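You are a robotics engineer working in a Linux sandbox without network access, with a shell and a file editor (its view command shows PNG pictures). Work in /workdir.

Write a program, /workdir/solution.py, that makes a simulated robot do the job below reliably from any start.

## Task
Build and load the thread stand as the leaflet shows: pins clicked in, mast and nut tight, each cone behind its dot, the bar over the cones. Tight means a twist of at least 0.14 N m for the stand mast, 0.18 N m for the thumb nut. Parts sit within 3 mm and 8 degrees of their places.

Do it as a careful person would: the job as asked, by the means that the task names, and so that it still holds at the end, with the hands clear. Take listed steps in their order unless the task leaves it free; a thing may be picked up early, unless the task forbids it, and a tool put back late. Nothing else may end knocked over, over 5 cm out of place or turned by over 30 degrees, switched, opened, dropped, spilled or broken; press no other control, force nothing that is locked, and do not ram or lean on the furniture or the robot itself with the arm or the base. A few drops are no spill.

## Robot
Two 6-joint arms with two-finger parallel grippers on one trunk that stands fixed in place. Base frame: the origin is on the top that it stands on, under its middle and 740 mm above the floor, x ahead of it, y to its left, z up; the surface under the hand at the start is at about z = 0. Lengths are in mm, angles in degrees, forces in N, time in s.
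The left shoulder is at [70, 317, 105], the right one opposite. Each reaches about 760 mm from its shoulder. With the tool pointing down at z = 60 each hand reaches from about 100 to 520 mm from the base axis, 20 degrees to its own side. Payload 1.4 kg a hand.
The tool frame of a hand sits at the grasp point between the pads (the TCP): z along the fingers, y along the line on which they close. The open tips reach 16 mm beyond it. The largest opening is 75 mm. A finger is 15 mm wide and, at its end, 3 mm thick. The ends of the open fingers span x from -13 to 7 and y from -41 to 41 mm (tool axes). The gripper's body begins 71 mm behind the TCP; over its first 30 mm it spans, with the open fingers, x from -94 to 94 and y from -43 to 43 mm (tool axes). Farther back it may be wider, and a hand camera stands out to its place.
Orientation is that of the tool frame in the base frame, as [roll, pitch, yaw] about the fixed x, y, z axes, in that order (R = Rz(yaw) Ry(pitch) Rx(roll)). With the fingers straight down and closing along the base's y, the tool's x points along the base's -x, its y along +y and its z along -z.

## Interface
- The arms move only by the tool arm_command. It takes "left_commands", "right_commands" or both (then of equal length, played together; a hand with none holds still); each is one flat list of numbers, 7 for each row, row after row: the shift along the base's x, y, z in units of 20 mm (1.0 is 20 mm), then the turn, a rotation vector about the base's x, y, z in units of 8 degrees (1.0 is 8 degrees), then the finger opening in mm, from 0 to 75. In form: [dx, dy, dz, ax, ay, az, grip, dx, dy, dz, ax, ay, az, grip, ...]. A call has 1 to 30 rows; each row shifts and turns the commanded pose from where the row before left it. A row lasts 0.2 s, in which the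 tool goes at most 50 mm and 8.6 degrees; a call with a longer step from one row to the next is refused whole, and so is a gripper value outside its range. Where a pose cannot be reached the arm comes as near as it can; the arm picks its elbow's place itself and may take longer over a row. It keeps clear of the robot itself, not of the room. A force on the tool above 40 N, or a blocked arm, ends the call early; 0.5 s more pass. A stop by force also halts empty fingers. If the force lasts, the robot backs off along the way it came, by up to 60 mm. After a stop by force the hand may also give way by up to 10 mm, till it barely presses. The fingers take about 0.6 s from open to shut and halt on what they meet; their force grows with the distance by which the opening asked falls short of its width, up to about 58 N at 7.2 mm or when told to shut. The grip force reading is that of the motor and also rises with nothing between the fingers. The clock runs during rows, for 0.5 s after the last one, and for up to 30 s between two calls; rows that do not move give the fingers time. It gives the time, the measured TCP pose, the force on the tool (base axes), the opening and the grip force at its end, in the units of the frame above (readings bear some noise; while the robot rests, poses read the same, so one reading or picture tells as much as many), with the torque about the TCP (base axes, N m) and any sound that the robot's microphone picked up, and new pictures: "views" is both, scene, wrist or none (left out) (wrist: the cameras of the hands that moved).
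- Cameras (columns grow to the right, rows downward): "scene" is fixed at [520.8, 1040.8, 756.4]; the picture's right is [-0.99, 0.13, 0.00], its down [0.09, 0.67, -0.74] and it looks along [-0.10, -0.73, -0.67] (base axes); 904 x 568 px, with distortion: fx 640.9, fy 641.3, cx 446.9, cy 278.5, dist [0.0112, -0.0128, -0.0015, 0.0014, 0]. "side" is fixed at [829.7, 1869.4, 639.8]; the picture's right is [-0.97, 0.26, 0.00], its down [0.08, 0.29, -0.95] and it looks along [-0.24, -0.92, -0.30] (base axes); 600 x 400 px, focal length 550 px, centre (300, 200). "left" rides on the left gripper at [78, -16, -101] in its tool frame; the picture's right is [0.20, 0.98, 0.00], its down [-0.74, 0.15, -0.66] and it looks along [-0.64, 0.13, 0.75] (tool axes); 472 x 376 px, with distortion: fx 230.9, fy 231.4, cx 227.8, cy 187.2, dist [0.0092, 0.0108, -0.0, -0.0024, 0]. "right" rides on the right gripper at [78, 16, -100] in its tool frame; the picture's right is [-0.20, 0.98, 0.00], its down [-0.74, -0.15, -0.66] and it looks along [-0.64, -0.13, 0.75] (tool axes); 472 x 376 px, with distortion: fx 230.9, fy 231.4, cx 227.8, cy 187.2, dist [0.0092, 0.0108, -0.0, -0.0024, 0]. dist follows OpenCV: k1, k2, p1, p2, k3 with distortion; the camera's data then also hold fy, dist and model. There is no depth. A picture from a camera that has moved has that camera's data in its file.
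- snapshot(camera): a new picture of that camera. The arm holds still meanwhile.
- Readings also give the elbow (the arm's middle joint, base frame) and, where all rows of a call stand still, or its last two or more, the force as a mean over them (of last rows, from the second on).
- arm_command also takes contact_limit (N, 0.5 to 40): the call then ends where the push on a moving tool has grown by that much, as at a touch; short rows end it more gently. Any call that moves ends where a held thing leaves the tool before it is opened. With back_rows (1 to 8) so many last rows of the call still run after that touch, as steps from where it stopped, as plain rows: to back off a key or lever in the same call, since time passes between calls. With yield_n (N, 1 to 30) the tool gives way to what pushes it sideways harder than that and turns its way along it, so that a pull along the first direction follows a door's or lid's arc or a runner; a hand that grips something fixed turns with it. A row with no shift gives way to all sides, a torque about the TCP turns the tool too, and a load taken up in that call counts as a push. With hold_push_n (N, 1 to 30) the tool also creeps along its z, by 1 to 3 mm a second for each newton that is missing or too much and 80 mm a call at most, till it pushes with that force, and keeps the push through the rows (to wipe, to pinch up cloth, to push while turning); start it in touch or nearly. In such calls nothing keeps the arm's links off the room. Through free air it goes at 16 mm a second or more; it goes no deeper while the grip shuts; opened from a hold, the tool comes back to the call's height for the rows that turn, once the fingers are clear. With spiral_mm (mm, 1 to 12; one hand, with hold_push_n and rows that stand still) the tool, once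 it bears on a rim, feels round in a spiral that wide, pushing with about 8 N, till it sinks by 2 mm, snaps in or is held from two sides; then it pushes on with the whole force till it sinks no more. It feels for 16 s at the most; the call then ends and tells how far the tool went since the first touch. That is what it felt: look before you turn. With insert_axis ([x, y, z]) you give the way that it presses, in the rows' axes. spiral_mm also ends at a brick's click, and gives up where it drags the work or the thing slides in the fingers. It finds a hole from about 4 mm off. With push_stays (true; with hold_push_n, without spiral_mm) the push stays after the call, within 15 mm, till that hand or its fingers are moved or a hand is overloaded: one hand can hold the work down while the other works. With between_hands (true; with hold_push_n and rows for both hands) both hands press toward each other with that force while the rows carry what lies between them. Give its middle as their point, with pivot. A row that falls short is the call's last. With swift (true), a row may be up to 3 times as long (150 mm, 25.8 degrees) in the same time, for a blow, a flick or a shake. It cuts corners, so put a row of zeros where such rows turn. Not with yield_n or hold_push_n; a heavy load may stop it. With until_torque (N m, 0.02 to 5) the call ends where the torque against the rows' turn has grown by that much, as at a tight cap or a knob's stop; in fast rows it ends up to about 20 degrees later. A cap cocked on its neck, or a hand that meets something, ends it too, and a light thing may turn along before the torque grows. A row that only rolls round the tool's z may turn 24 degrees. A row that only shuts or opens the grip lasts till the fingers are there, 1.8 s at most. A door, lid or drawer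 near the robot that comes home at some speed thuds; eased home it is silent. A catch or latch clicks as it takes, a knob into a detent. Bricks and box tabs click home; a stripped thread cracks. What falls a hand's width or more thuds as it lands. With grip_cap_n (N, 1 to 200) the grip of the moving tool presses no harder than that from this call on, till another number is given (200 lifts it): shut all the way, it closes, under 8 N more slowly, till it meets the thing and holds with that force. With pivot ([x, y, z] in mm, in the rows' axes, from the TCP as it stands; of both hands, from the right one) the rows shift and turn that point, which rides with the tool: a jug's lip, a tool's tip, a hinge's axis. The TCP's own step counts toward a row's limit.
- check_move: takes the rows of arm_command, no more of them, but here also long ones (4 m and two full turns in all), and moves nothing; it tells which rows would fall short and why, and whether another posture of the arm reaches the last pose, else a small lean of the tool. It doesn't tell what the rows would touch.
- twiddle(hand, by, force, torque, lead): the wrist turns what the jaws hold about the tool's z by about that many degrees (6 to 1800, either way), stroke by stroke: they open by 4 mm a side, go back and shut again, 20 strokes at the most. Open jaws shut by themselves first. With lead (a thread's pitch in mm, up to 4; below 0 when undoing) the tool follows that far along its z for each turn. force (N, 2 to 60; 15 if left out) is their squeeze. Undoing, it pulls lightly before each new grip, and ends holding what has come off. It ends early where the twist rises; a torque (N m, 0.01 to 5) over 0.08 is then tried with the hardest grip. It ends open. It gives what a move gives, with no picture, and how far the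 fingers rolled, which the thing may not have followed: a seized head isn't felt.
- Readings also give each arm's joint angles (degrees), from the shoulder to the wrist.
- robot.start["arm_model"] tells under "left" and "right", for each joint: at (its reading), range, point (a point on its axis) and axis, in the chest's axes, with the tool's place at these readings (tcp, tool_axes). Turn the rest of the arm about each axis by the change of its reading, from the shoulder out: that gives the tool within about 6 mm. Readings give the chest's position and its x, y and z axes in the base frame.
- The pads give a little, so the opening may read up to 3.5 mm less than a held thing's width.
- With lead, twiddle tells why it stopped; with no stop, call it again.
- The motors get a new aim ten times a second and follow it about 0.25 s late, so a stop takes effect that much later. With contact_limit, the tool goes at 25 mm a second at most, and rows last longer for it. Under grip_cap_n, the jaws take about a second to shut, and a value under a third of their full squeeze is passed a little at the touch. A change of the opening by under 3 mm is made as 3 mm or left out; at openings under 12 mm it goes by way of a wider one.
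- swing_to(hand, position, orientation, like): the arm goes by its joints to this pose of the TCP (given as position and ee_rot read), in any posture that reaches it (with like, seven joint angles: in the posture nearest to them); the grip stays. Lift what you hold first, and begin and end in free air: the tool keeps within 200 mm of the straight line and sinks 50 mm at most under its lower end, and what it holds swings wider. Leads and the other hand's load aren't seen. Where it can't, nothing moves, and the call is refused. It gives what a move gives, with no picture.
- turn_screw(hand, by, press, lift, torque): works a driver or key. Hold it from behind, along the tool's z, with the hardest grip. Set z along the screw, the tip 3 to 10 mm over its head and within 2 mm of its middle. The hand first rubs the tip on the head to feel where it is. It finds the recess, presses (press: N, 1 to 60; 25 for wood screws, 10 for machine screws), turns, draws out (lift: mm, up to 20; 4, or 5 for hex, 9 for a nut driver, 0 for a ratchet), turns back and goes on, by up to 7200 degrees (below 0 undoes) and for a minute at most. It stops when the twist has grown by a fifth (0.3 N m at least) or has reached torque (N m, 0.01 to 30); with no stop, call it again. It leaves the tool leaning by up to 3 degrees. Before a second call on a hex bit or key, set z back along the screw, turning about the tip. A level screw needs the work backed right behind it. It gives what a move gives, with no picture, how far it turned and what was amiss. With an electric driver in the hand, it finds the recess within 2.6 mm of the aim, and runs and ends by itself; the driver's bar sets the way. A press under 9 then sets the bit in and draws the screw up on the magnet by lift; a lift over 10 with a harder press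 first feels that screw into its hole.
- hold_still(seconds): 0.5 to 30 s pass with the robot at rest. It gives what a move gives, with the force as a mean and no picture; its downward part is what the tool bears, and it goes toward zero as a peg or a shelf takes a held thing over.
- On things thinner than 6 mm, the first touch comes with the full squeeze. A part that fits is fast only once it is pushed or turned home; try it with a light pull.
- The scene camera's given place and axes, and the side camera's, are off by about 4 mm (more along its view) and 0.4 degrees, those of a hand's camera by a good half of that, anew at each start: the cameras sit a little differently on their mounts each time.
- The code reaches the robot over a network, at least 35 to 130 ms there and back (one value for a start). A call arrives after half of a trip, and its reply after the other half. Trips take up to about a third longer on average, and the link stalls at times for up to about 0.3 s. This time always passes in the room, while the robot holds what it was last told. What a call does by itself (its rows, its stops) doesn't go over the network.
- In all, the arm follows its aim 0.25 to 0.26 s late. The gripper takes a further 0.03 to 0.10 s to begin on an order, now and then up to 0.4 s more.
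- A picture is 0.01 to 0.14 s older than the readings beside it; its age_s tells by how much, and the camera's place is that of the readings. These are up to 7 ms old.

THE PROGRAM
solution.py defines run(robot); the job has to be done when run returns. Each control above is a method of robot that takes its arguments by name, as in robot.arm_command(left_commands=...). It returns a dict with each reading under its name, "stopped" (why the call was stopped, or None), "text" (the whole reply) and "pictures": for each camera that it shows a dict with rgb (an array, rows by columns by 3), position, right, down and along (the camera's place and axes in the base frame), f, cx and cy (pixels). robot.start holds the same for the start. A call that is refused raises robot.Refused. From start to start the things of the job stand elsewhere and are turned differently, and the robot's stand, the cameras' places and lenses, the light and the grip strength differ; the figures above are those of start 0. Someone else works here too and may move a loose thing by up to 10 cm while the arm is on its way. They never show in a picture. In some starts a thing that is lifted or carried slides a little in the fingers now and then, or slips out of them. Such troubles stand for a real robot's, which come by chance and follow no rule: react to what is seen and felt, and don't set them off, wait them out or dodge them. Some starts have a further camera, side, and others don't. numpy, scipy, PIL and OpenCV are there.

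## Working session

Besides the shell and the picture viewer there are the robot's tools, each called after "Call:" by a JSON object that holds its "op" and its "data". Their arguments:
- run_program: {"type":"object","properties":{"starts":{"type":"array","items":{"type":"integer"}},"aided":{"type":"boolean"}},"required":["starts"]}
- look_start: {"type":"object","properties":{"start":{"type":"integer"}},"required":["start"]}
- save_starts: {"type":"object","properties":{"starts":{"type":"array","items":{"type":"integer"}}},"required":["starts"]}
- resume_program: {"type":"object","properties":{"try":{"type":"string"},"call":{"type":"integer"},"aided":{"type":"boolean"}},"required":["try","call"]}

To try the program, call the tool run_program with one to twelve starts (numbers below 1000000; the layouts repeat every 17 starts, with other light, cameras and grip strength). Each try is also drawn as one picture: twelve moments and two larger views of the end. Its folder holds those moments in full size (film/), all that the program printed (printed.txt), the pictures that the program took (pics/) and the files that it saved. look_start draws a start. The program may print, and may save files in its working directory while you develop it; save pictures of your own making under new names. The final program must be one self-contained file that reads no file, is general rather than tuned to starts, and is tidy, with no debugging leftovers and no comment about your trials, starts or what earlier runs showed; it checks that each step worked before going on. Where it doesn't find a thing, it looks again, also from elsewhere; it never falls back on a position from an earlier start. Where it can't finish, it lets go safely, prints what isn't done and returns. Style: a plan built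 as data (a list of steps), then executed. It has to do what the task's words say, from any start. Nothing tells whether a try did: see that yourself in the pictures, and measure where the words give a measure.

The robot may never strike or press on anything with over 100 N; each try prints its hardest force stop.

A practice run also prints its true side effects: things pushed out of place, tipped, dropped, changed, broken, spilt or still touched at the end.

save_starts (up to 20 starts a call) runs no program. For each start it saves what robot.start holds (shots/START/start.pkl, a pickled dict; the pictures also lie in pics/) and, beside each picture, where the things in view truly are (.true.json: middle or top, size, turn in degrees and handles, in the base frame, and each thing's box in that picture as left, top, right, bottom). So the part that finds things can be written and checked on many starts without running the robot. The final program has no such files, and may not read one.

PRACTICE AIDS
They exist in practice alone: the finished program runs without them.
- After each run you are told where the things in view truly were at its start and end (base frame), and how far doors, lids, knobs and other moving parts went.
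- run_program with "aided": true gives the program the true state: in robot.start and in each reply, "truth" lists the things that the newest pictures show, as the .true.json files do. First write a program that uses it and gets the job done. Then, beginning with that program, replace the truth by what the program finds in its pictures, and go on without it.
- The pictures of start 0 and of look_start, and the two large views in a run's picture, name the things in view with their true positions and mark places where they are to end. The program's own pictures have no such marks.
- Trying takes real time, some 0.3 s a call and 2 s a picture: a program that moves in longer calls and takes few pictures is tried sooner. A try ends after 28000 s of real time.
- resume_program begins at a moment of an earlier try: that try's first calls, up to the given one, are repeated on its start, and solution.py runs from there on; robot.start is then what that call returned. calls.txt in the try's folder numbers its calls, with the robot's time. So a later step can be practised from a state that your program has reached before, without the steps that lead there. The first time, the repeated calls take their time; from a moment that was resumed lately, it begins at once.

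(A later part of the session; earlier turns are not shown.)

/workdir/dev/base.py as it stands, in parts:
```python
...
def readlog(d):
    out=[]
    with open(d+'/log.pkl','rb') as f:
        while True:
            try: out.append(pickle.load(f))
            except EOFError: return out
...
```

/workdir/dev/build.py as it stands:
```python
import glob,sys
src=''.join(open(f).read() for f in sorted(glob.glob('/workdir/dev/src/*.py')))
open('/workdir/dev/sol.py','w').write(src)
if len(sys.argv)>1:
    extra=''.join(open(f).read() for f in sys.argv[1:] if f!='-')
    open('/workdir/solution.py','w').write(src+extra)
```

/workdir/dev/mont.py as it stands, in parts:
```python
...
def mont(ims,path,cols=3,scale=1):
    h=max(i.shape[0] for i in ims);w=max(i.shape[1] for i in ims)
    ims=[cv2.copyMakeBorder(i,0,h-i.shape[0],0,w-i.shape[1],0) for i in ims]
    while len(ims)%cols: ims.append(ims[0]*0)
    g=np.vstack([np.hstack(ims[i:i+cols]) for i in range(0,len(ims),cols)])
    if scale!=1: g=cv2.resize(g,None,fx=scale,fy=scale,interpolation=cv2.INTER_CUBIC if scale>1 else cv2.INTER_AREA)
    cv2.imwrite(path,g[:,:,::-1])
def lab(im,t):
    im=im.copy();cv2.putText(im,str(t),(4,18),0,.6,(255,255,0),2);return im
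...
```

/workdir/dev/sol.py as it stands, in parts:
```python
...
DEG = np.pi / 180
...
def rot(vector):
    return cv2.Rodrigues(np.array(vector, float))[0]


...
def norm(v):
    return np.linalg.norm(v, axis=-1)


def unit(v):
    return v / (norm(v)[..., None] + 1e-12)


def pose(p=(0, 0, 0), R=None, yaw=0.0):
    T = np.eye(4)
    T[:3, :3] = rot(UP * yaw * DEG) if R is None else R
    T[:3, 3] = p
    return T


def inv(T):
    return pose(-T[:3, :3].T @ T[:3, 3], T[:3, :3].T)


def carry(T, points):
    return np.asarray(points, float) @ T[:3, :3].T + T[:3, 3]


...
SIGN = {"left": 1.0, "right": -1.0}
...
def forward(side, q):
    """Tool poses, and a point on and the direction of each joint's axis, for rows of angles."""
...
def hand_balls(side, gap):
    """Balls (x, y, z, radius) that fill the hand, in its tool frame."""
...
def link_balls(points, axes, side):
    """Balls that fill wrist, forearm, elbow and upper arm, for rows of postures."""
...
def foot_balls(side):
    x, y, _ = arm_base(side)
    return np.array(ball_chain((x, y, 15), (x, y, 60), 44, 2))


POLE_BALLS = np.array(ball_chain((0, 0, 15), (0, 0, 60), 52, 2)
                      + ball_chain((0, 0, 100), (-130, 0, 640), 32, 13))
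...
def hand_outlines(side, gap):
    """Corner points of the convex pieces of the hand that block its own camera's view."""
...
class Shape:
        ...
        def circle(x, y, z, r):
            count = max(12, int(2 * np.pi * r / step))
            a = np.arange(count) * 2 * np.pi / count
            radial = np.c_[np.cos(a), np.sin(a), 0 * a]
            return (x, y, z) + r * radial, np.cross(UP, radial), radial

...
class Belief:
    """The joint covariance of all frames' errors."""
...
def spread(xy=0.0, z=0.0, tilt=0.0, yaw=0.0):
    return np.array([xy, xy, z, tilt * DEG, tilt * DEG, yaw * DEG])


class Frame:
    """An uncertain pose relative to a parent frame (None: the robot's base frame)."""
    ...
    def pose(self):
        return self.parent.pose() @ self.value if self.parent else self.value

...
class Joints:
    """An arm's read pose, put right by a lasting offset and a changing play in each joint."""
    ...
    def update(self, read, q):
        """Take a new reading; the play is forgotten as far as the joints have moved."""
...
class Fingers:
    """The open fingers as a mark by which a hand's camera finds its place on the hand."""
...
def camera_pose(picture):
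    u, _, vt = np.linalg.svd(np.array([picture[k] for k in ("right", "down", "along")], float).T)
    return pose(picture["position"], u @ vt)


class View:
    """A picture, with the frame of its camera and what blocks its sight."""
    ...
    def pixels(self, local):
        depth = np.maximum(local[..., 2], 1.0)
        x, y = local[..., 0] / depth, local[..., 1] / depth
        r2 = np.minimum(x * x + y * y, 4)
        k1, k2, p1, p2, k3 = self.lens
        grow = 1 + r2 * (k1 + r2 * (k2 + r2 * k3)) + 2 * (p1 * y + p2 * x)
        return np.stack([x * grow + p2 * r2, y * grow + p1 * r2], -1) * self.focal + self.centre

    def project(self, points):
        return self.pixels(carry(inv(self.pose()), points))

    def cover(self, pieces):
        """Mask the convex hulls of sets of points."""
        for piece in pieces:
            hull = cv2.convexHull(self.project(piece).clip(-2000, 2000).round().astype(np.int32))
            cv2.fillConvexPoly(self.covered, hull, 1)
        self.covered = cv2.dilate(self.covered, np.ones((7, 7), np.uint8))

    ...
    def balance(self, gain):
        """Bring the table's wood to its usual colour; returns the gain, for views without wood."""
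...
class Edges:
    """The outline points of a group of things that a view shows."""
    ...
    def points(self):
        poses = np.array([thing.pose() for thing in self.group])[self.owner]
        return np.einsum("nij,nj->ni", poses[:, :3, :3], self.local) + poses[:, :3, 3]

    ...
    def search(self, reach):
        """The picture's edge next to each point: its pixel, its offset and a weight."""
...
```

```bash
cd /workdir && cat dev/base.py dev/mont.py dev/exp2.py; cat shots/1/pics/000_scene.true.json | head -c 3000
```

```text
import numpy as np, cv2, pickle, time
from scipy.spatial.transform import Rotation as Ro
np.set_printoptions(precision=2,suppress=True,linewidth=170)
def rot(v): return cv2.Rodrigues(np.asarray(v,float))[0]
def rotvec(R): return Ro.from_matrix(R).as_rotvec()
R0=np.diag([-1.,1,-1])
def orient(psi,theta): return rot([0,0,np.radians(psi)])@rot([0,-np.radians(theta),0])@R0
def rpy(e): return Ro.from_euler('xyz',e,degrees=True).as_matrix()
SG={'left':1.,'right':-1.}
LO=np.array([-148,-88,2,-88,2,-118.]);HI=np.array([173,118,175,88,178,118.])
def fk(side,q,links=False):
    s=SG[side];q=np.radians(q)
    P=[np.array(p,float) for p in [(60,300*s,64),(80,300*s,105),(80,300*s,369),(20,300*s,614),(20,300*s,688),(20,300*s,688),(64,133.7*s,688)]]
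    A=[np.array(a,float) for a in [(0,0,-s),(0,1,0),(0,1,0),(0,1,0),(-s,0,0),(0,1,0)]]
    T=np.array([[1,0,0],[0,0,-s],[0,s,0.]])
    R=np.eye(3);p=P[0];out=[p];ax=[]
    for j in range(6):
        ax.append(R@A[j]);R=R@rot(A[j]*q[j]);p=p+R@(P[j+1]-P[j]);out.append(p)
    return (p,R@T,np.array(out),np.array(ax)) if links else (p,R@T)
def ik(side,p,R):
    s=SG[side];Q=p-44*R[:,0]-166.3*R[:,2]-np.array([60,300*s,105.])
    az=np.arctan2(Q[1],Q[0]);e=np.array([np.cos(az),np.sin(az),0]);n=np.array([-e[1],e[0],0])
    z=R[:,2];lat=z@n;u=z-lat*n;u/=np.linalg.norm(u)
    W=Q-74*u;r=W@e-20;h=W[2];d=np.hypot(r,h);L1,L2=264.,np.hypot(60,245)
    c=(d*d-L1*L1-L2*L2)/(2*L1*L2)
    if abs(c)>1: return None
    b=np.arccos(c);q2=np.arctan2(r,h)-np.arctan2(L2*np.sin(b),L1+L2*c);q3=b+np.arctan2(60,245)
    q4=np.arctan2(u@e,u[2])-q2-q3;q4=(q4+np.pi)%(2*np.pi)-np.pi
    q5=np.arccos(-s*lat)
    x0=np.cross(n,u);y0=np.cross(z,x0)
    q6=-s*np.arctan2(R[:,0]@y0,R[:,0]@x0)
    return np.degrees([-s*az,q2,q3,q4,q5,q6])
def margin(q): return -99 if q is None else min((q-LO).min(),(HI-q).min(),q[2]-13.76)
def q6(r,side): return np.array(r[side+'_joint angles'])[[0,1,3,4,5,6]]
class Log:
    def __init__(s,robot):
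        s.r=robot;s.start=robot.start;s.Refused=robot.Refused;s.f=open('log.pkl','wb');s.last=robot.start;s.n=0
        pickle.dump(('start',{},robot.start,None),s.f);s.tag=None
    def __getattr__(s,name):
        def f(**k):
            r=getattr(s.r,name)(**k);s.n+=1
            pickle.dump((name,k,r,s.tag),s.f);s.f.flush()
            if 'left_position' in r: s.last=r
            return r
        return f
def readlog(d):
    out=[]
    with open(d+'/log.pkl','rb') as f:
        while True:
            try: out.append(pickle.load(f))
            except EOFError: return out
class Arm:
    def __init__(s,robot,side):
        s.r=robot;s.side=side;s.p,s.R=s.read();s.grip=s.r.last[side+'_finger_gap']
    def read(s):
        r=s.r.last;return np.array(r[s.side+'_position']),rpy(r[s.side+'_ee_rot'])
    def go(s,p=None,R=None,grip=None,step=30,astep=6,hold=0,**k):
        p=s.p if p is None else np.array(p,float);R=s.R if R is None else R
        if grip is not None:s.grip=grip
        d=p-s.p;w=np.degrees(rotvec(R@s.R.T))
        n=int(max(1,np.ceil(np.linalg.norm(d)/step),np.ceil(np.linalg.norm(w)/astep)))
        rows=[list(d/n/20)+list(w/n/8)+[s.grip]]*n+[[0]*6+[s.grip]]*hold
        s.p,s.R=p,R
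        for i in range(0,len(rows),30):
            s.r.tag=(s.side,p,R)
            kk=dict(k)
            if i+30<len(rows): kk.pop('views',None)
            r=s.r.arm_command(**{s.side+'_commands':[float(x) for row in rows[i:i+30] for x in row]},**kk)
            if r['stopped']: print('STOP',r['stopped']);break
        return r
    def show(s,t=''):
        p,R=s.read();r=s.r.last
        print(t,s.side[0],'t%.1f'%r['t'],'cmd',s.p,'err',p-s.p,np.degrees(rotvec(R@s.R.T)),'F',r[s.side+'_force'],'T',r[s.side+'_torque'],'gap',r[s.side+'_finger_gap'],r[s.side+'_gripper_force'])
import sys;sys.path.insert(0,'/workdir/dev')
from base import *
def mont(ims,path,cols=3,scale=1):
    h=max(i.shape[0] for i in ims);w=max(i.shape[1] for i in ims)
    ims=[cv2.copyMakeBorder(i,0,h-i.shape[0],0,w-i.shape[1],0) for i in ims]
    while len(ims)%cols: ims.append(ims[0]*0)
    g=np.vstack([np.hstack(ims[i:i+cols]) for i in range(0,len(ims),cols)])
    if scale!=1: g=cv2.resize(g,None,fx=scale,fy=scale,interpolation=cv2.INTER_CUBIC if scale>1 else cv2.INTER_AREA)
    cv2.imwrite(path,g[:,:,::-1])
def lab(im,t):
    im=im.copy();cv2.putText(im,str(t),(4,18),0,.6,(255,255,0),2);return im
if __name__=='__main__':
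    L=readlog(sys.argv[1]);cam=sys.argv[2];a,b=int(sys.argv[3]),int(sys.argv[4])
    ims=[lab(p['rgb'],i) for i,e in enumerate(L) for c,p in e[2].get('pictures',{}).items() if c in cam.split(',') and a<=i<=b]
    mont(ims,'tmp/m.png',int(sys.argv[5]) if len(sys.argv)>5 else 4,float(sys.argv[6]) if len(sys.argv)>6 else 1)
def run(robot):
    r=Log(robot);a=Arm(r,'right');b=Arm(r,'left')
    def go(arm,p,psi,th,**k):
        m=margin(ik(arm.side,np.array(p,float),orient(psi,th)))
        if m<1: print('skip',p,psi,th,m);return
        arm.go(p,orient(psi,th),**k);print(r.n,end=' ');arm.show()
    V=dict(views='wrist')
    go(a,[396,-295,170],0,15);go(b,[396,295,170],0,15)
    go(a,[400,-360,150],0,10,**V);go(a,[420,-360,140],0,30,**V);go(a,[470,-440,140],-20,30,**V)
    go(a,[300,-260,190],10,30);go(a,[270,-150,120],30,20,**V);go(a,[275,-135,60],30,15,**V);go(a,[275,-135,50],30,30,**V);go(a,[260,-160,120],30,20)
    go(a,[200,-230,110],80,0,**V);go(a,[190,-230,70],90,0,**V);go(a,[200,-240,80],20,10,**V);go(a,[240,-170,170],30,30)
    go(a,[240,-90,170],45,45,**V);go(a,[250,-70,200],45,45,**V);go(a,[250,-70,120],45,20,**V);go(a,[240,-170,170],30,30)
    go(a,[300,-260,230],10,30)
    go(b,[440,180,90],-20,15,**V);go(b,[450,170,70],-20,30,**V);go(b,[440,180,60],-20,0,**V);go(b,[400,220,160],-20,20)
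    go(b,[300,170,130],-30,15,**V);go(b,[300,170,115],0,30,**V);go(b,[210,90,130],-60,15);go(b,[200,75,70],-60,15,**V);go(b,[200,75,65],-60,30,**V);go(b,[210,90,140],-60,15)
    go(b,[250,250,230],-30,30)
    go(b,[250,180,250],-80,45);go(a,[270,-120,250],0,45,views='both');r.snapshot(camera='left')
    go(a,[300,-120,250],60,45);r.snapshot(camera='left')
    go(a,[330,-120,300],10,60);r.snapshot(camera='left')
    go(b,[280,120,300],-80,60,views='both')
    a.go(grip=20);r.snapshot(camera='left')
{"time_s": 0.0, "things": [{"name": "cone holder", "centre": [459.0, 161.0, 20.0], "size": [56.0, 53.0, 40.0], "yaw": -58.0, "tilt": 0, "foot_top_z": [0.0, 40.0], "box": [237, 303, 274, 340]}, {"name": "overlock cone", "centre": [429.0, -355.0, 54.0], "size": [56.0, 56.0, 108.0], "yaw": -110.0, "tilt": 0, "foot_top_z": [0.0, 108.0], "box": [491, 109, 523, 169]}, {"name": "cone holder", "centre": [169.0, -30.0, 20.0], "size": [56.0, 53.0, 40.0], "yaw": 58.0, "tilt": 0, "foot_top_z": [0.0, 40.0], "box": [460, 352, 499, 390]}, {"name": "overlock cone", "centre": [328.0, -342.0, 54.0], "size": [56.0, 56.0, 108.0], "yaw": -10.0, "tilt": 0, "foot_top_z": [0.0, 108.0], "box": [528, 145, 564, 206]}, {"name": "cone holder", "centre": [642.0, 208.0, 20.0], "size": [56.0, 53.0, 40.0], "yaw": 44.0, "tilt": 0, "foot_top_z": [0.0, 40.0], "box": [146, 247, 183, 280]}, {"name": "overlock cone", "centre": [526.0, -469.0, 54.0], "size": [56.0, 56.0, 108.0], "yaw": -69.0, "tilt": 0, "foot_top_z": [0.0, 108.0], "box": [505, 48, 527, 80]}, {"name": "cone holder", "centre": [149.0, 177.0, 20.0], "size": [56.0, 53.0, 40.0], "yaw": -143.0, "tilt": 0, "foot_top_z": [0.0, 40.0], "box": [359, 457, 401, 500]}, {"name": "overlock cone", "centre": [329.0, -438.0, 54.0], "size": [56.0, 56.0, 108.0], "yaw": -106.0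, "tilt": 0, "foot_top_z": [0.0, 108.0], "box": [565, 115, 602, 175]}, {"name": "guide bar", "centre": [187.0, -247.0, 5.0], "size": [300.0, 22.0, 10.0], "yaw": -92.0, "tilt": 0, "foot_top_z": [0.0, 10.0], "box": [495, 221, 631, 338]}, {"name": "pin cushion", "centre": [201.0, 67.0, 17.0], "size": [38.0, 38.0, 33.0], "yaw": 5.0, "tilt": 0, "foot_top_z": [0.0, 33.0], "box": [402, 381, 429, 412]}, {"name": "spool pin", "centre": [308.0, 161.0, 51.0], "size": [12.0, 12.0, 82.0], "yaw": -98.0, "tilt": 0, "foot_top_z": [10.0, 92.0], "box": [304, 360, 319, 388]}, {"name": "spool pin", "centre": [301.0, 113.0, 51.0], "size": [12.0, 12.0, 82.0], "yaw": -98.0, "tilt": 0, "foot_top_z": [10.0, 92.0], "box": [334, 342, 349, 370]}, {"name": "spool pin", "centre": [295.0, 66.0, 51.0], "size": [12.0, 12.0, 82.0], "yaw": -98.0, "tilt": 0, "foot_top_z": [10.0, 92.0], "box": [364, 324, 377, 352]}, {"name": "spool pin", "centre": [289.0, 18.0, 51.0], "size": [12.0, 12.0, 82.0], "yaw": -98.0, "tilt": 0, "foot_top_z": [10.0, 92.0], "box": [393, 306, 404, 335]}, {"name": "stand mast", "centre": [281.0, -37.0, 103.0], "size": [25.0, 25.0, 185.0], "yaw": -98.0, "tilt": 0, "foot_top_z": [10.0, 195.0], "box": [420, 246, 439, 317]}, {"name": "thumb nut", "centre": [282.0, -126.0, 9.0], "size": [30.0, 30.0, 18.0], "yaw": -72.0, "tilt": 0, "foot_top_z": [0.0, 18.0], "box": [462, 271, 482, 292]}]}
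```

View /workdir/start0/pics/000_scene.png

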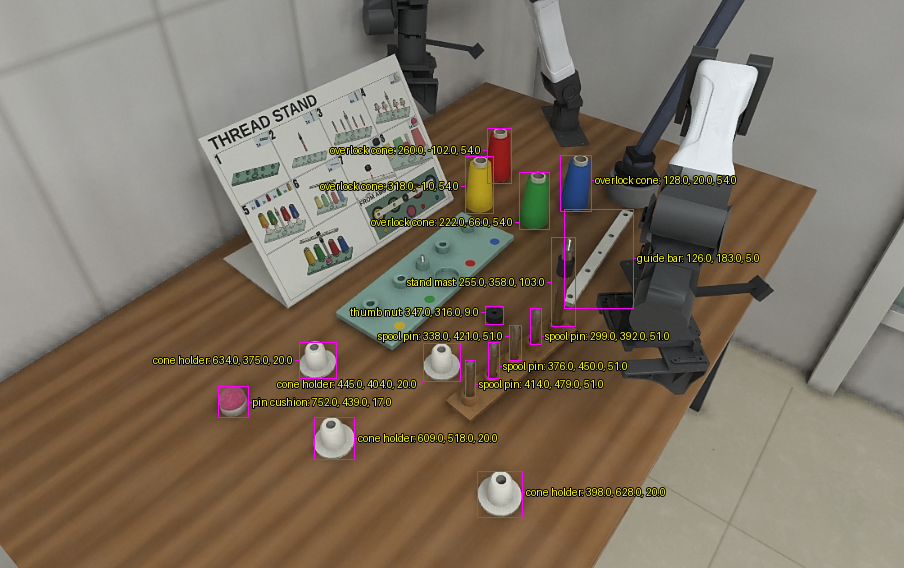

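```bash
cd /workdir && python3 dev/mont.py runs/004_start1 left,right 3 28 5 0.8; ls start0/pics shots/1/pics; cat runs/004_start1/printed.txt | tail -60
```

```text
shots/1/pics:
000_left.json
000_left.png
000_left.true.json
000_right.json
000_right.png
000_right.true.json
000_scene.json
000_scene.png
000_scene.true.json
000_side.json
000_side.png
000_side.true.json

start0/pics:
000_left.json
000_left.png
000_right.json
000_right.png
000_scene.json
000_scene.png
000_side.json
000_side.png
1  r t1.2 cmd [ 396. -295.  170.] err [ 0.   0.  -1.2] [0.1  0.6  0.13] F [3.3, 0.1, 2.3] T [0.01, 0.05, 0.0] gap 74.9 0.1
2  l t2.5 cmd [396. 295. 170.] err [ 1.6 -0.2 -1. ] [-0.39  0.5  -0.1 ] F [3.5, 0.5, 1.7] T [-0.01, 0.07, 0.01] gap 74.9 0.1
3  r t3.7 cmd [ 400. -360.  150.] err [-0.1  0.4  1.2] [-0.3  -0.4  -0.15] F [-4.5, 1.1, -3.2] T [-0.05, 0.0, -0.05] gap 74.9 0.1
4  r t5.1 cmd [ 420. -360.  140.] err [ 1.4 -0.1 -0.7] [-0.17  0.7   0.  ] F [1.4, -0.9, 1.3] T [-0.01, 0.1, -0.02] gap 74.9 0.0
5  r t6.5 cmd [ 470. -440.  140.] err [0.  2.2 1.5] [ 0.06 -0.34  0.8 ] F [-5.3, 2.5, -3.5] T [-0.02, -0.03, 0.03] gap 74.9 0.1
6  r t9.0 cmd [ 300. -260.  190.] err [ 6.4 -2.1  1. ] [ 0.38 -0.65 -0.05] F [1.9, -1.4, 2.6] T [0.02, -0.01, 0.06] gap 74.9 0.0
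7  r t10.6 cmd [ 270. -150.  120.] err [ 1.2 -0.5  3.6] [ 0.3  -0.52 -0.2 ] F [0.2, -0.7, 1.6] T [-0.04, 0.04, 0.03] gap 74.9 0.0
8  r t11.8 cmd [ 275. -135.   60.] err [ 1.2 -2.1  3.9] [ 0.22 -0.57 -0.03] F [-0.2, -2.3, 0.2] T [-0.01, 0.07, 0.04] gap 74.9 0.0
9  r t13.2 cmd [ 275. -135.   50.] err [ 1.9 -0.2  0.5] [-0.3   0.52 -0.  ] F [3.6, 1.0, 1.1] T [-0.01, 0.02, 0.07] gap 74.9 0.0
10  r t14.4 cmd [ 260. -160.  120.] err [ 0.1 -1.5 -3.1] [-0.03 -0.13 -0.03] F [-2.0, 0.5, -4.2] T [0.02, -0.09, -0.03] gap 74.9 0.0
11  r t16.8 cmd [ 200. -230.  110.] err [2.6 1.7 1.5] [ 0.54 -0.4  -0.8 ] F [2.5, 0.0, -0.6] T [0.01, 0.01, 0.0] gap 74.9 0.0
12  r t17.9 cmd [ 190. -230.   70.] err [ 0.4 -0.1  2. ] [ 0.   0.2 -0.7] F [1.8, 1.4, 1.1] T [-0.04, 0.0, -0.05] gap 74.9 0.0
13  r t20.3 cmd [ 200. -240.   80.] err [-6.1  1.1 -4.5] [-3.65  3.04 25.8 ] F [2.4, 0.8, 0.9] T [-0.21, 0.67, 0.11] gap 74.9 0.1
14  r t21.9 cmd [ 240. -170.  170.] err [-7.1  0.1 -5.5] [-10.74  -1.45  22.29] F [0.3, 1.0, -0.2] T [-0.07, 0.04, -0.02] gap 74.9 0.1
15  r t23.5 cmd [240. -90. 170.] err [-5.   2.9 -1. ] [-13.12  -8.4   18.51] F [0.9, -0.1, 2.4] T [-0.03, 0.04, 0.0] gap 74.9 0.0
16  r t24.6 cmd [250. -70. 200.] err [-4.7  2.6 -4.2] [-12.82  -9.07  18.75] F [-1.1, -2.7, -2.5] T [0.06, -0.02, 0.02] gap 74.9 0.0
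17  r t26.2 cmd [250. -70. 120.] err [-7.1  2.  -4.7] [-6.74 -2.78 23.76] F [-2.5, -1.5, -1.4] T [0.01, -0.04, -0.07] gap 74.9 0.0
18  r t27.7 cmd [ 240. -170.  170.] err [-4.2  7.3 -2.9] [-10.15  -3.09  22.81] F [-0.8, 1.8, 0.3] T [0.01, -0.05, 0.01] gap 74.9 0.1
19  r t29.4 cmd [ 300. -260.  230.] err [-3.8  3.7 -5.4] [-10.85   0.96  22.09] F [-2.0, 1.4, -3.1] T [0.0, -0.04, -0.04] gap 74.9 0.0
20  l t31.1 cmd [440. 180.  90.] err [-4.8  3.7  2.6] [0.13 0.38 0.9 ] F [-4.5, 2.6, -2.6] T [-0.02, 0.07, 0.05] gap 74.9 0.1
21  l t32.3 cmd [450. 170.  70.] err [ 1.2  2.5 -2.9] [ 0.57  0.54 -0.  ] F [3.6, -1.0, 1.4] T [0.03, 0.01, 0.01] gap 74.9 0.1
22  l t34.0 cmd [440. 180.  60.] err [-2.5 -1.1  1.8] [-0.61 -0.21  0.1 ] F [-6.7, 2.8, -1.4] T [-0.05, -0.04, 0.03] gap 74.9 0.0
23  l t35.4 cmd [400. 220. 160.] err [ 2.5 -2.5 -0.1] [0.2  0.56 0.2 ] F [2.2, -0.5, 1.6] T [0.02, 0.05, 0.04] gap 74.9 0.0
24  l t36.8 cmd [300. 170. 130.] err [ 1.1 -0.2 -1.2] [-0.1   0.4  -0.18] F [2.1, -0.6, 1.5] T [-0.01, 0.1, -0.05] gap 74.9 0.0
25  l t38.7 cmd [300. 170. 115.] err [0.  0.5 0. ] [ 0.   0.4 -0.2] F [0.9, -1.1, 2.0] T [-0.01, 0.06, -0.09] gap 74.9 0.0
26  l t41.5 cmd [210.  90. 130.] err [ 0.5  2.3 -0.6] [-0.1  -0.62  0.93] F [-1.1, 1.7, -2.4] T [-0.04, -0.01, 0.05] gap 74.9 0.1
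27  l t42.7 cmd [200.  75.  70.] err [1.4 0.7 6.3] [-0.57 -0.22 -0.03] F [-0.1, 0.7, 1.6] T [0.09, 0.04, -0.03] gap 74.9 0.0
28  l t44.0 cmd [200.  75.  65.] err [ 0.9 -0.2  1.4] [0.61 0.15 0.2 ] F [1.3, -1.8, 1.9] T [0.1, 0.04, 0.0] gap 74.9 0.1
29  l t45.2 cmd [210.  90. 140.] err [-0.4  0.2  0.7] [ 0.  -0.   0.3] F [-2.4, 1.7, -2.2] T [-0.03, -0.03, 0.04] gap 74.9 0.0
30  l t47.2 cmd [250. 250. 230.] err [ 0.2  0.3 -3.5] [0.63 0.56 0.15] F [0.8, -0.7, -0.3] T [0.02, 0.0, 0.01] gap 74.9 0.0
31  l t49.6 cmd [250. 180. 250.] err [-0.1  1.7 -1.9] [0.38 0.14 1.03] F [-1.7, 0.2, -3.5] T [0.07, -0.09, 0.06] gap 74.9 0.3
32  r t51.3 cmd [ 270. -120.  250.] err [-6.7  2.1 -4.7] [-15.39   3.19  19.17] F [0.5, -2.4, -2.8] T [0.07, -0.03, 0.04] gap 74.9 0.1
34  r t54.4 cmd [ 300. -120.  250.] err [-5.3  4.  -4. ] [-10.5  -12.14  18.36] F [-1.8, 0.0, -2.9] T [0.0, -0.07, -0.05] gap 74.9 0.0
36  r t57.0 cmd [ 330. -120.  300.] err [-4.8  1.8 -4. ] [-20.27  -0.28  14.27] F [-0.3, -2.7, -4.6] T [0.04, -0.01, 0.05] gap 74.9 0.1
38  l t58.5 cmd [280. 120. 300.] err [-1.   2.3 -3.3] [0.83 0.46 0.48] F [1.0, 1.2, 0.7] T [0.03, 0.04, -0.02] gap 74.9 0.0
```

View /workdir/tmp/m.png

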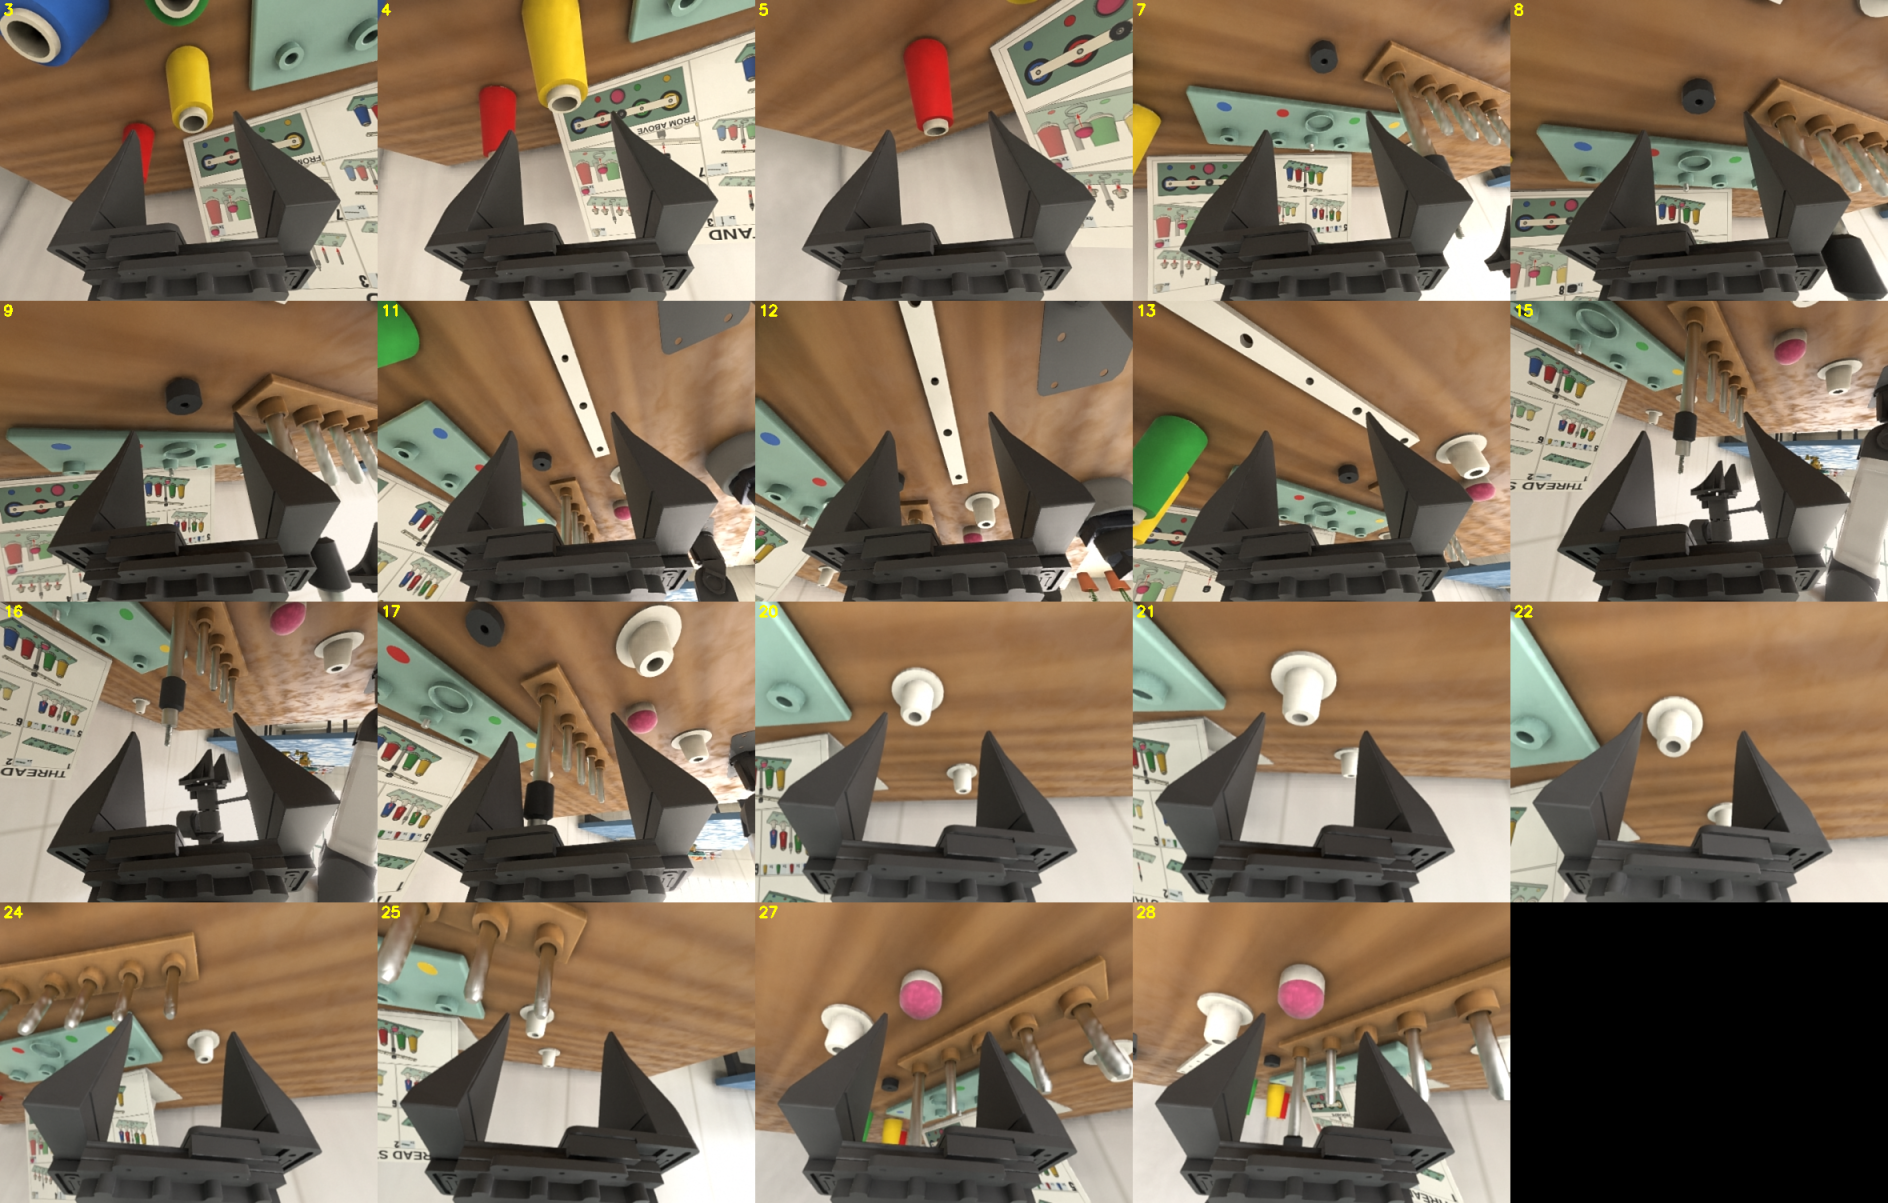

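```bash
cd /workdir && cat > dev/vt.py <<'EOF'
import sys;sys.path.insert(0,'/workdir/dev')
import json,glob,pickle,time
from sol import *
from base import readlog
from mont import mont,lab
np.set_printoptions(precision=2,suppress=True,linewidth=170)
KIND={'cone holder':'holder','overlock cone':'cone','guide bar':'bar','pin cushion':'cushion','spool pin':'pin','stand mast':'mast','thumb nut':'nut'}
def truth(n):
    out=[]
    for f in glob.glob(f'/workdir/shots/{n}/pics/*.true.json'):
        for t in json.load(open(f))['things']:
            if not any(o['name']==t['name'] and norm(np.array(o['centre'])-t['centre'])<3 for o in out): out.append(t)
    return out
class H:
    def __init__(s,b,side,start):
        s.side=side;s.joints=Joints(b,side);s.take(start)
        s.tool=Frame(b,s.joints,pose(),spread(3,3,3,3))
        s.mount=Frame(b,s.tool,inv(s.joints.read)@camera_pose(start['pictures'][side]),spread(2.5,2.5,.3,.3))
    def take(s,r):
        s.q=np.array(r[s.side+'_joint angles'])[[0,1,3,4,5,6]];s.gap=r[s.side+'_finger_gap']
        s.joints.update(pose(r[s.side+'_position'],Rotation.from_euler('xyz',r[s.side+'_ee_rot'],degrees=True).as_matrix()),s.q)
    def balls(s):
        T,p,a=forward(s.side,s.q);hb=hand_balls(s.side,s.gap)
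        return np.vstack([np.c_[carry(s.tool.pose(),hb[:,:3]),hb[:,3]],link_balls(p,a,s.side)[0],foot_balls(s.side)])
def draw(view,things,scale=3,others=None,im=None):
    if im is None: im=cv2.resize(view.raw,None,fx=scale,fy=scale,interpolation=cv2.INTER_CUBIC)
    for t in things:
        e=Edges(view,[t],[o for o in (others or things) if o.shape])
        if not len(e): continue
        uv=view.project(e.points());_,off,w=e.search(2)
        for p,o,ww in zip(uv,off,w):
            c=(0,255,0) if abs(o)<1.1 and ww>.3 else (255,0,255)
            cv2.circle(im,tuple(((p+.5)*scale-.5).round().astype(int).tolist()),1,c,-1)
    return im
def mkview(pic,name,hands,fixed):
    if name in hands:
        h=hands[name];o=hands['left' if name=='right' else 'right']
        v=View(pic,h.mount,np.vstack([o.balls(),POLE_BALLS]))
        v.cover([carry(h.tool.pose(),p) for p in hand_outlines(name,h.gap)])
    else:
        v=View(pic,fixed[name],np.vstack([h.balls() for h in hands.values()]+[POLE_BALLS]))
    v.raw=pic['rgb'];v.balance(np.ones(3));return v
def setup(start):
    b=Belief();hands={s:H(b,s,start) for s in SIGN}
    fixed={n:Frame(b,None,camera_pose(p),spread(4,6,.4,.4)) for n,p in start['pictures'].items() if n not in SIGN}
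    return b,hands,fixed
EOF
cat > tmp/t1.py <<'EOF'
import sys;sys.path.insert(0,'/workdir/dev')
from vt import *
L=readlog('runs/003_start1');b,hands,fixed=setup(L[0][2])
ims=[]
for i in (38,49,50,51,52,53,55):
    r=L[i][2]
    for h in hands.values(): h.take(r)
    for n,p in r['pictures'].items():
        if n not in SIGN: continue
        v=mkview(p,n,hands,fixed);h=hands[n]
        im=draw(v,[Fingers(h.tool,n,h.gap)],2)
        m=cv2.resize(v.covered,None,fx=2,fy=2,interpolation=0)
        cs,_=cv2.findContours(m,cv2.RETR_LIST,1);cv2.drawContours(im,cs,-1,(255,255,0),1)
        ims.append(lab(im,f'{i} {h.gap}'))
mont([ims[k] for k in (0,3,5,6)],'tmp/m.png',2)
EOF
python3 dev/build.py && python3 tmp/t1.py
```

```text
(no output)
```

View /workdir/tmp/m.png

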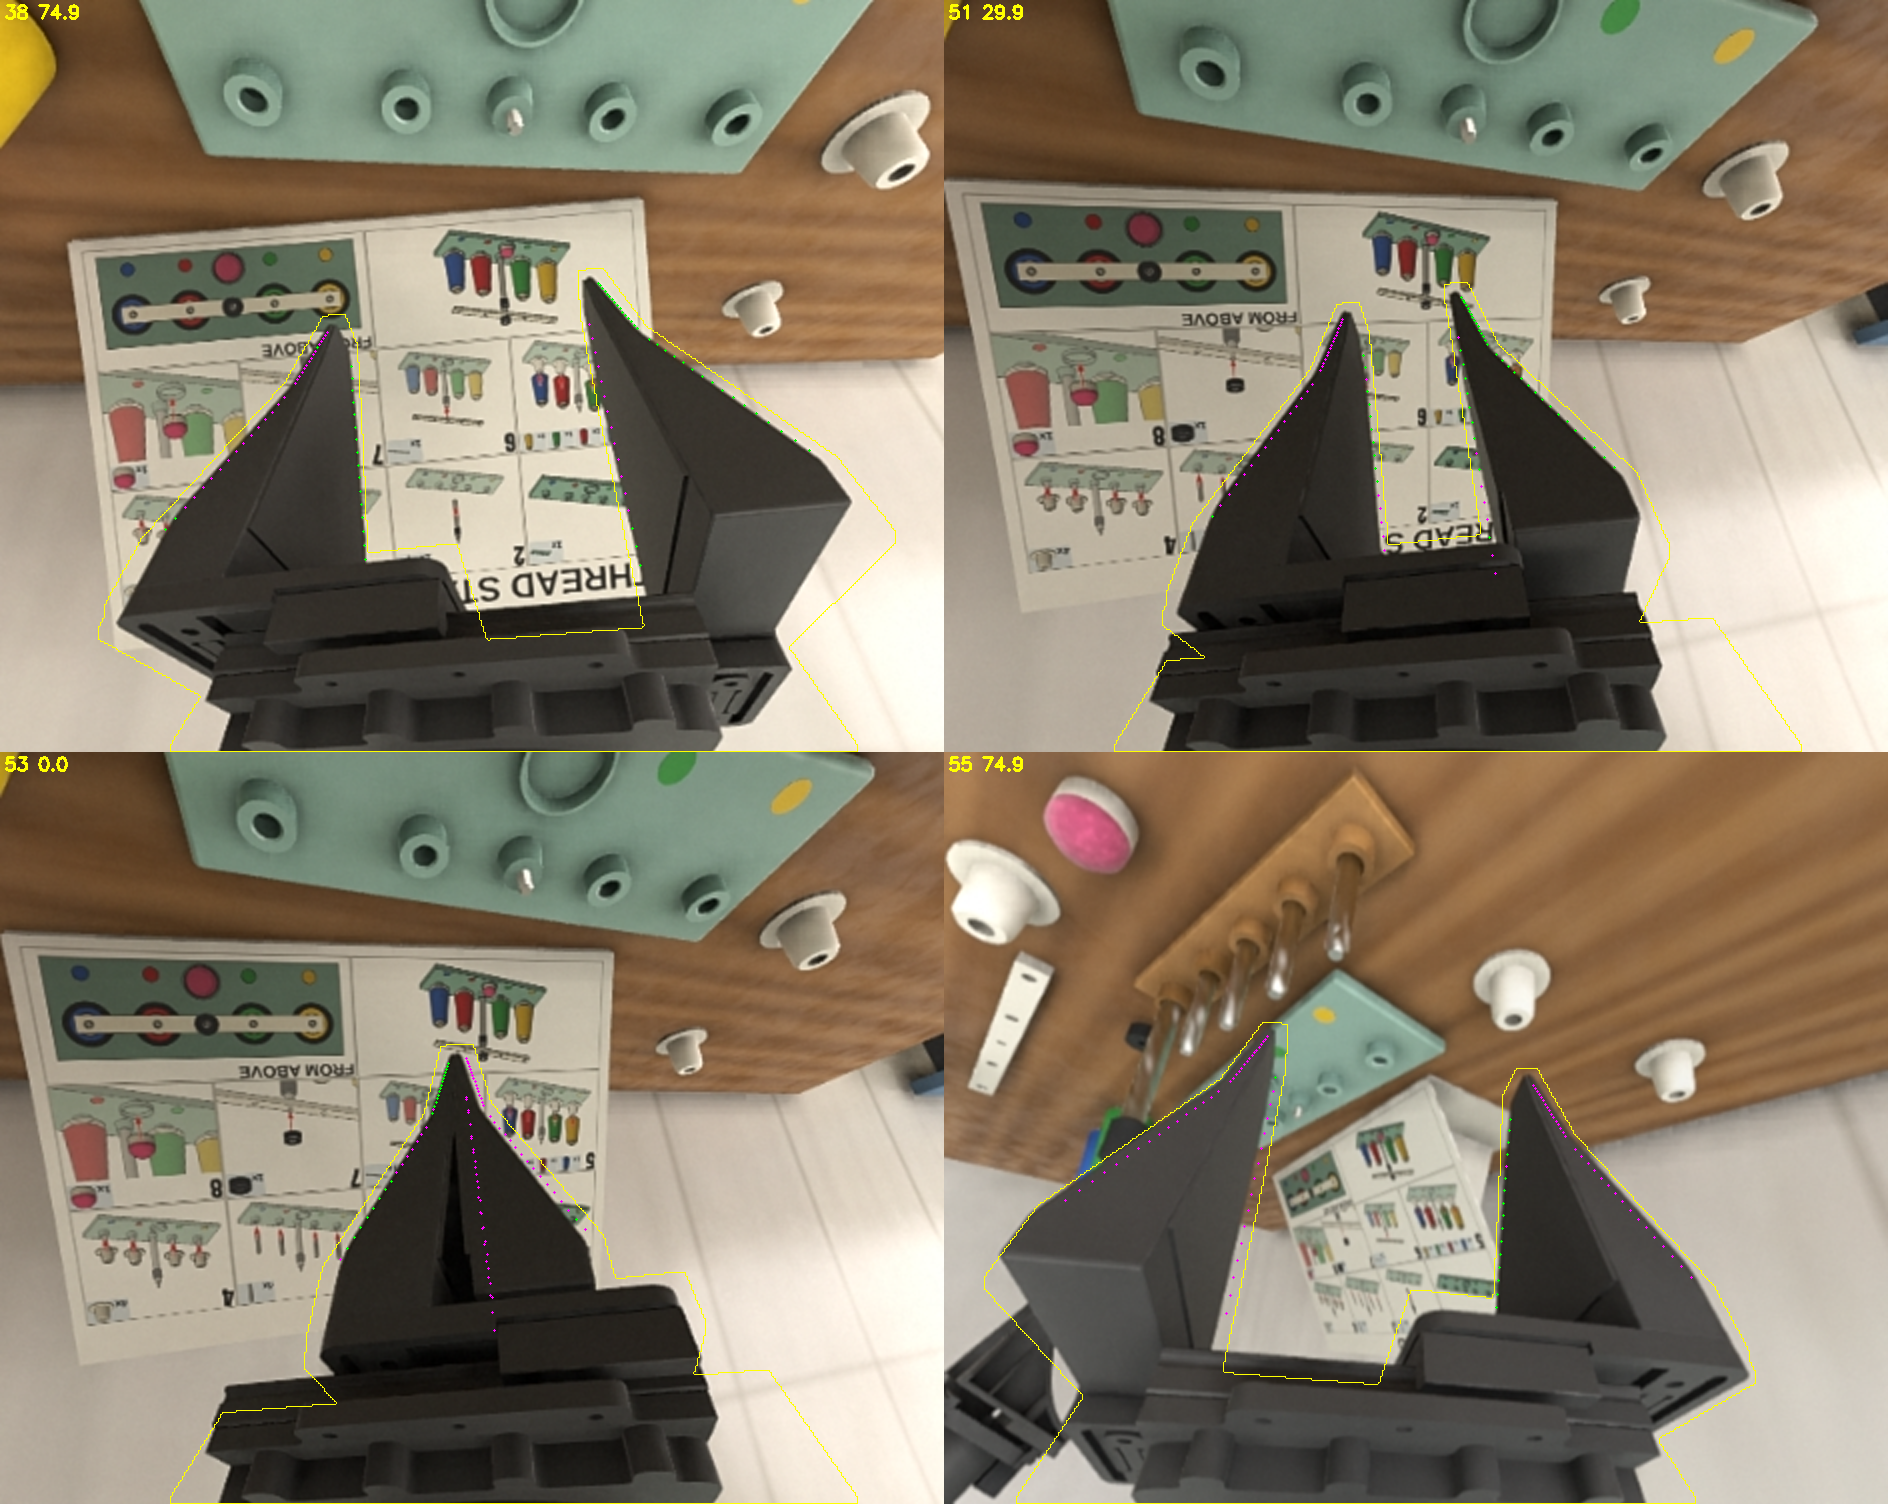

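```bash
cd /workdir && cat > tmp/fing.py <<'EOF'
import sys;sys.path.insert(0,'/workdir/dev')
from vt import *
import sol
from scipy.optimize import least_squares
from scipy.sparse import lil_matrix
data=[]
def add(r,side,key,pic=None):
    T=pose(r[side+'_position'],Rotation.from_euler('xyz',r[side+'_ee_rot'],degrees=True).as_matrix())
    p=r['pictures'][side];v=View(p,None,np.zeros((0,4)));v.raw=p['rgb']
    data.append(dict(v=v,M=inv(T)@camera_pose(p),side=side,gap=r[side+'_finger_gap'],key=key))
for n in list(range(35))+[51,68]:
    r=pickle.load(open(f'shots/{n}/start.pkl','rb'))
    for s in SIGN: add(r,s,(n,s))
L=readlog('runs/003_start1')
for i in (38,49,50,51): add(L[i][2],'right',(1,'right'))
keys=sorted({d['key'] for d in data})
print(np.mean([d['M'][:3,3]*[1,-SIGN[d['side']],1] for d in data],0),np.std([d['M'][:3,3]*[1,-SIGN[d['side']],1] for d in data],0))
def edges(g):
    A0,A1=(g[0],0,10),(g[1],0,-33)
    B0,B1=(g[2],g[3],13),(g[4],g[5],-7)
    C0,C1=(g[6],g[7],-17),(g[8],g[9],-46)
    m=lambda p:(p[0],-p[1],p[2])
    return ((-1,A1,A0),(-1,m(B0),m(B1)),(-1,m(C0),m(C1)),(1,A0,A1),(1,B1,B0),(1,C1,C0))
g0=np.array([-11,-43,5,3,5,6.5,5,9.5,5,22.])
def pts(g,d):
    mir=np.array([1,-SIGN[d['side']],1])
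    return np.array([(np.linspace(a,b,12)+(0,f*d['gap']/2,0))*mir for f,a,b in edges(g)])
def proj(d,P,e):
    return d['v'].pixels(carry(inv(d['M']@pose(e[:3],rot(e[3:]*DEG))),P))
x=np.r_[g0,np.zeros(6*len(keys))]
for reach in (9,6,4,2.5,2):
    obs=[]
    for d in data:
        k=keys.index(d['key']);uv=proj(d,pts(x[:10],d),x[10+6*k:16+6*k])
        t=unit(uv[:,-1]-uv[:,0]);n=np.repeat((t[:,::-1]*[1,-1])[:,None],12,1)*-SIGN[d['side']]*-1
        # outward: make it point away from the finger's middle
        mid=np.repeat(np.stack([uv[:3].mean((0,1)),uv[3:].mean((0,1))]),3,0)[:,None]
        n=n*np.sign(((uv-mid)*n).sum(-1).mean(1))[:,None,None]
        uv=uv.reshape(-1,2);n=n.reshape(-1,2)
        s=np.arange(-reach-1,reach+1.01,.25)
        c=cv2.remap(d['v'].image,(uv[:,None]+s[:,None]*n[:,None]).astype(np.float32),None,cv2.INTER_CUBIC)@[.6,.4,0]
        gg=c[:,4:]-c[:,:-4];bi=(gg*np.exp(-(s[2:-2]/reach/1.5)**2)).argmax(1)
        w=(gg.max(1)>8)*1.
        obs.append((k,uv+s[2:-2][bi][:,None]*n,n,w))
    def res(x):
        out=[((proj(d,pts(x[:10],d),x[10+6*k:16+6*k]).reshape(-1,2)-u)*n).sum(1)*w/.5 for d,(k,u,n,w) in zip(data,obs)]
        return np.concatenate(out+[x[10:]/np.tile([2.3,2.3,2.3,.25,.25,.25],len(keys)),(x[:10]-g0)/2])
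    S=lil_matrix((72*len(data)+len(x),len(x)),dtype=int);S[:,:10]=1
    for i,o in enumerate(obs): S[72*i:72*i+72,10+6*o[0]:16+6*o[0]]=1
    for j in range(6*len(keys)): S[72*len(data)+j,10+j]=1
    r=least_squares(res,x,jac_sparsity=S,loss='soft_l1',max_nfev=25,x_scale=np.r_[np.ones(10),np.tile([2,2,2,.3,.3,.3],len(keys))]);x=r.x
    f=r.fun[:72*len(data)];e=x[10:].reshape(-1,6)
    print(reach,x[:10],'med',np.median(np.abs(f[f!=0]))*.5,e.mean(0),e.std(0))
print([np.median(np.abs(r.fun[72*i:72*i+72])).round(2) for i in range(len(data)-4,len(data))])
print('per edge',np.median(f.reshape(-1,6,12),0)*.5)
print(e[keys.index((1,'left'))],e[keys.index((1,'right'))])
EOF
time python3 tmp/fing.py
```

```text
[  77.4    15.63 -100.91] [0.63 0.76 0.89]
9 [-12.53 -41.98   5.87   2.59   6.59   5.53   7.88   6.76   9.02  17.65] med 0.18301320459917347 [ 0.69 -0.3   0.63  0.04  0.01  0.02] [1.75 1.09 3.16 0.25 0.18 0.58]
6 [-12.11 -41.22   6.03   2.47   6.69   5.46   7.87   6.75   9.22  17.39] med 0.16748841788526853 [ 0.7  -0.08  0.22  0.03  0.02  0.01] [1.75 1.18 3.26 0.16 0.12 0.59]
4 [-12.01 -41.2    6.14   2.39   6.69   5.49   7.87   6.79   9.16  17.48] med 0.17788680249481315 [ 0.69 -0.09  0.21  0.04  0.02  0.02] [1.74 1.17 3.26 0.16 0.11 0.57]
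2.5 [-11.97 -41.15   6.17   2.36   6.67   5.49   7.86   6.78   9.09  17.55] med 0.17934700474010196 [ 0.69 -0.08  0.19  0.04  0.03  0.02] [1.74 1.17 3.26 0.15 0.1  0.55]
2 [-11.96 -41.13   6.18   2.35   6.66   5.52   7.83   6.83   9.07  17.57] med 0.14252166341825817 [ 0.68 -0.08  0.18  0.04  0.03  0.02] [1.74 1.18 3.25 0.15 0.09 0.55]
[np.float64(0.52), np.float64(0.53), np.float64(0.96), np.float64(1.91)]
per edge [[-0.02 -0.01 -0.01 -0.02 -0.01 -0.01 -0.01 -0.01 -0.01 -0.    0.24  0.48]
 [-0.   -0.01 -0.02 -0.01 -0.   -0.01 -0.01  0.    0.    0.    0.    0.01]
 [ 0.    0.    0.    0.   -0.   -0.    0.    0.   -0.   -0.01 -0.01 -0.01]
 [ 0.01 -0.06 -0.25 -0.27 -0.25 -0.03 -0.    0.04  0.23  0.25  0.44  0.51]
 [ 0.02  0.03  0.02  0.01  0.01  0.01 -0.   -0.01 -0.01 -0.01 -0.01  0.22]
 [-0.   -0.    0.    0.01 -0.01 -0.01  0.01  0.01  0.02  0.02  0.01  0.01]]
[ 0.55  1.42  1.19  0.1   0.02 -0.44] [-1.04  1.19 -3.18 -0.11  0.5   0.42]
real	0m15.001s
user	0m14.605s
sys	0m0.438s
```

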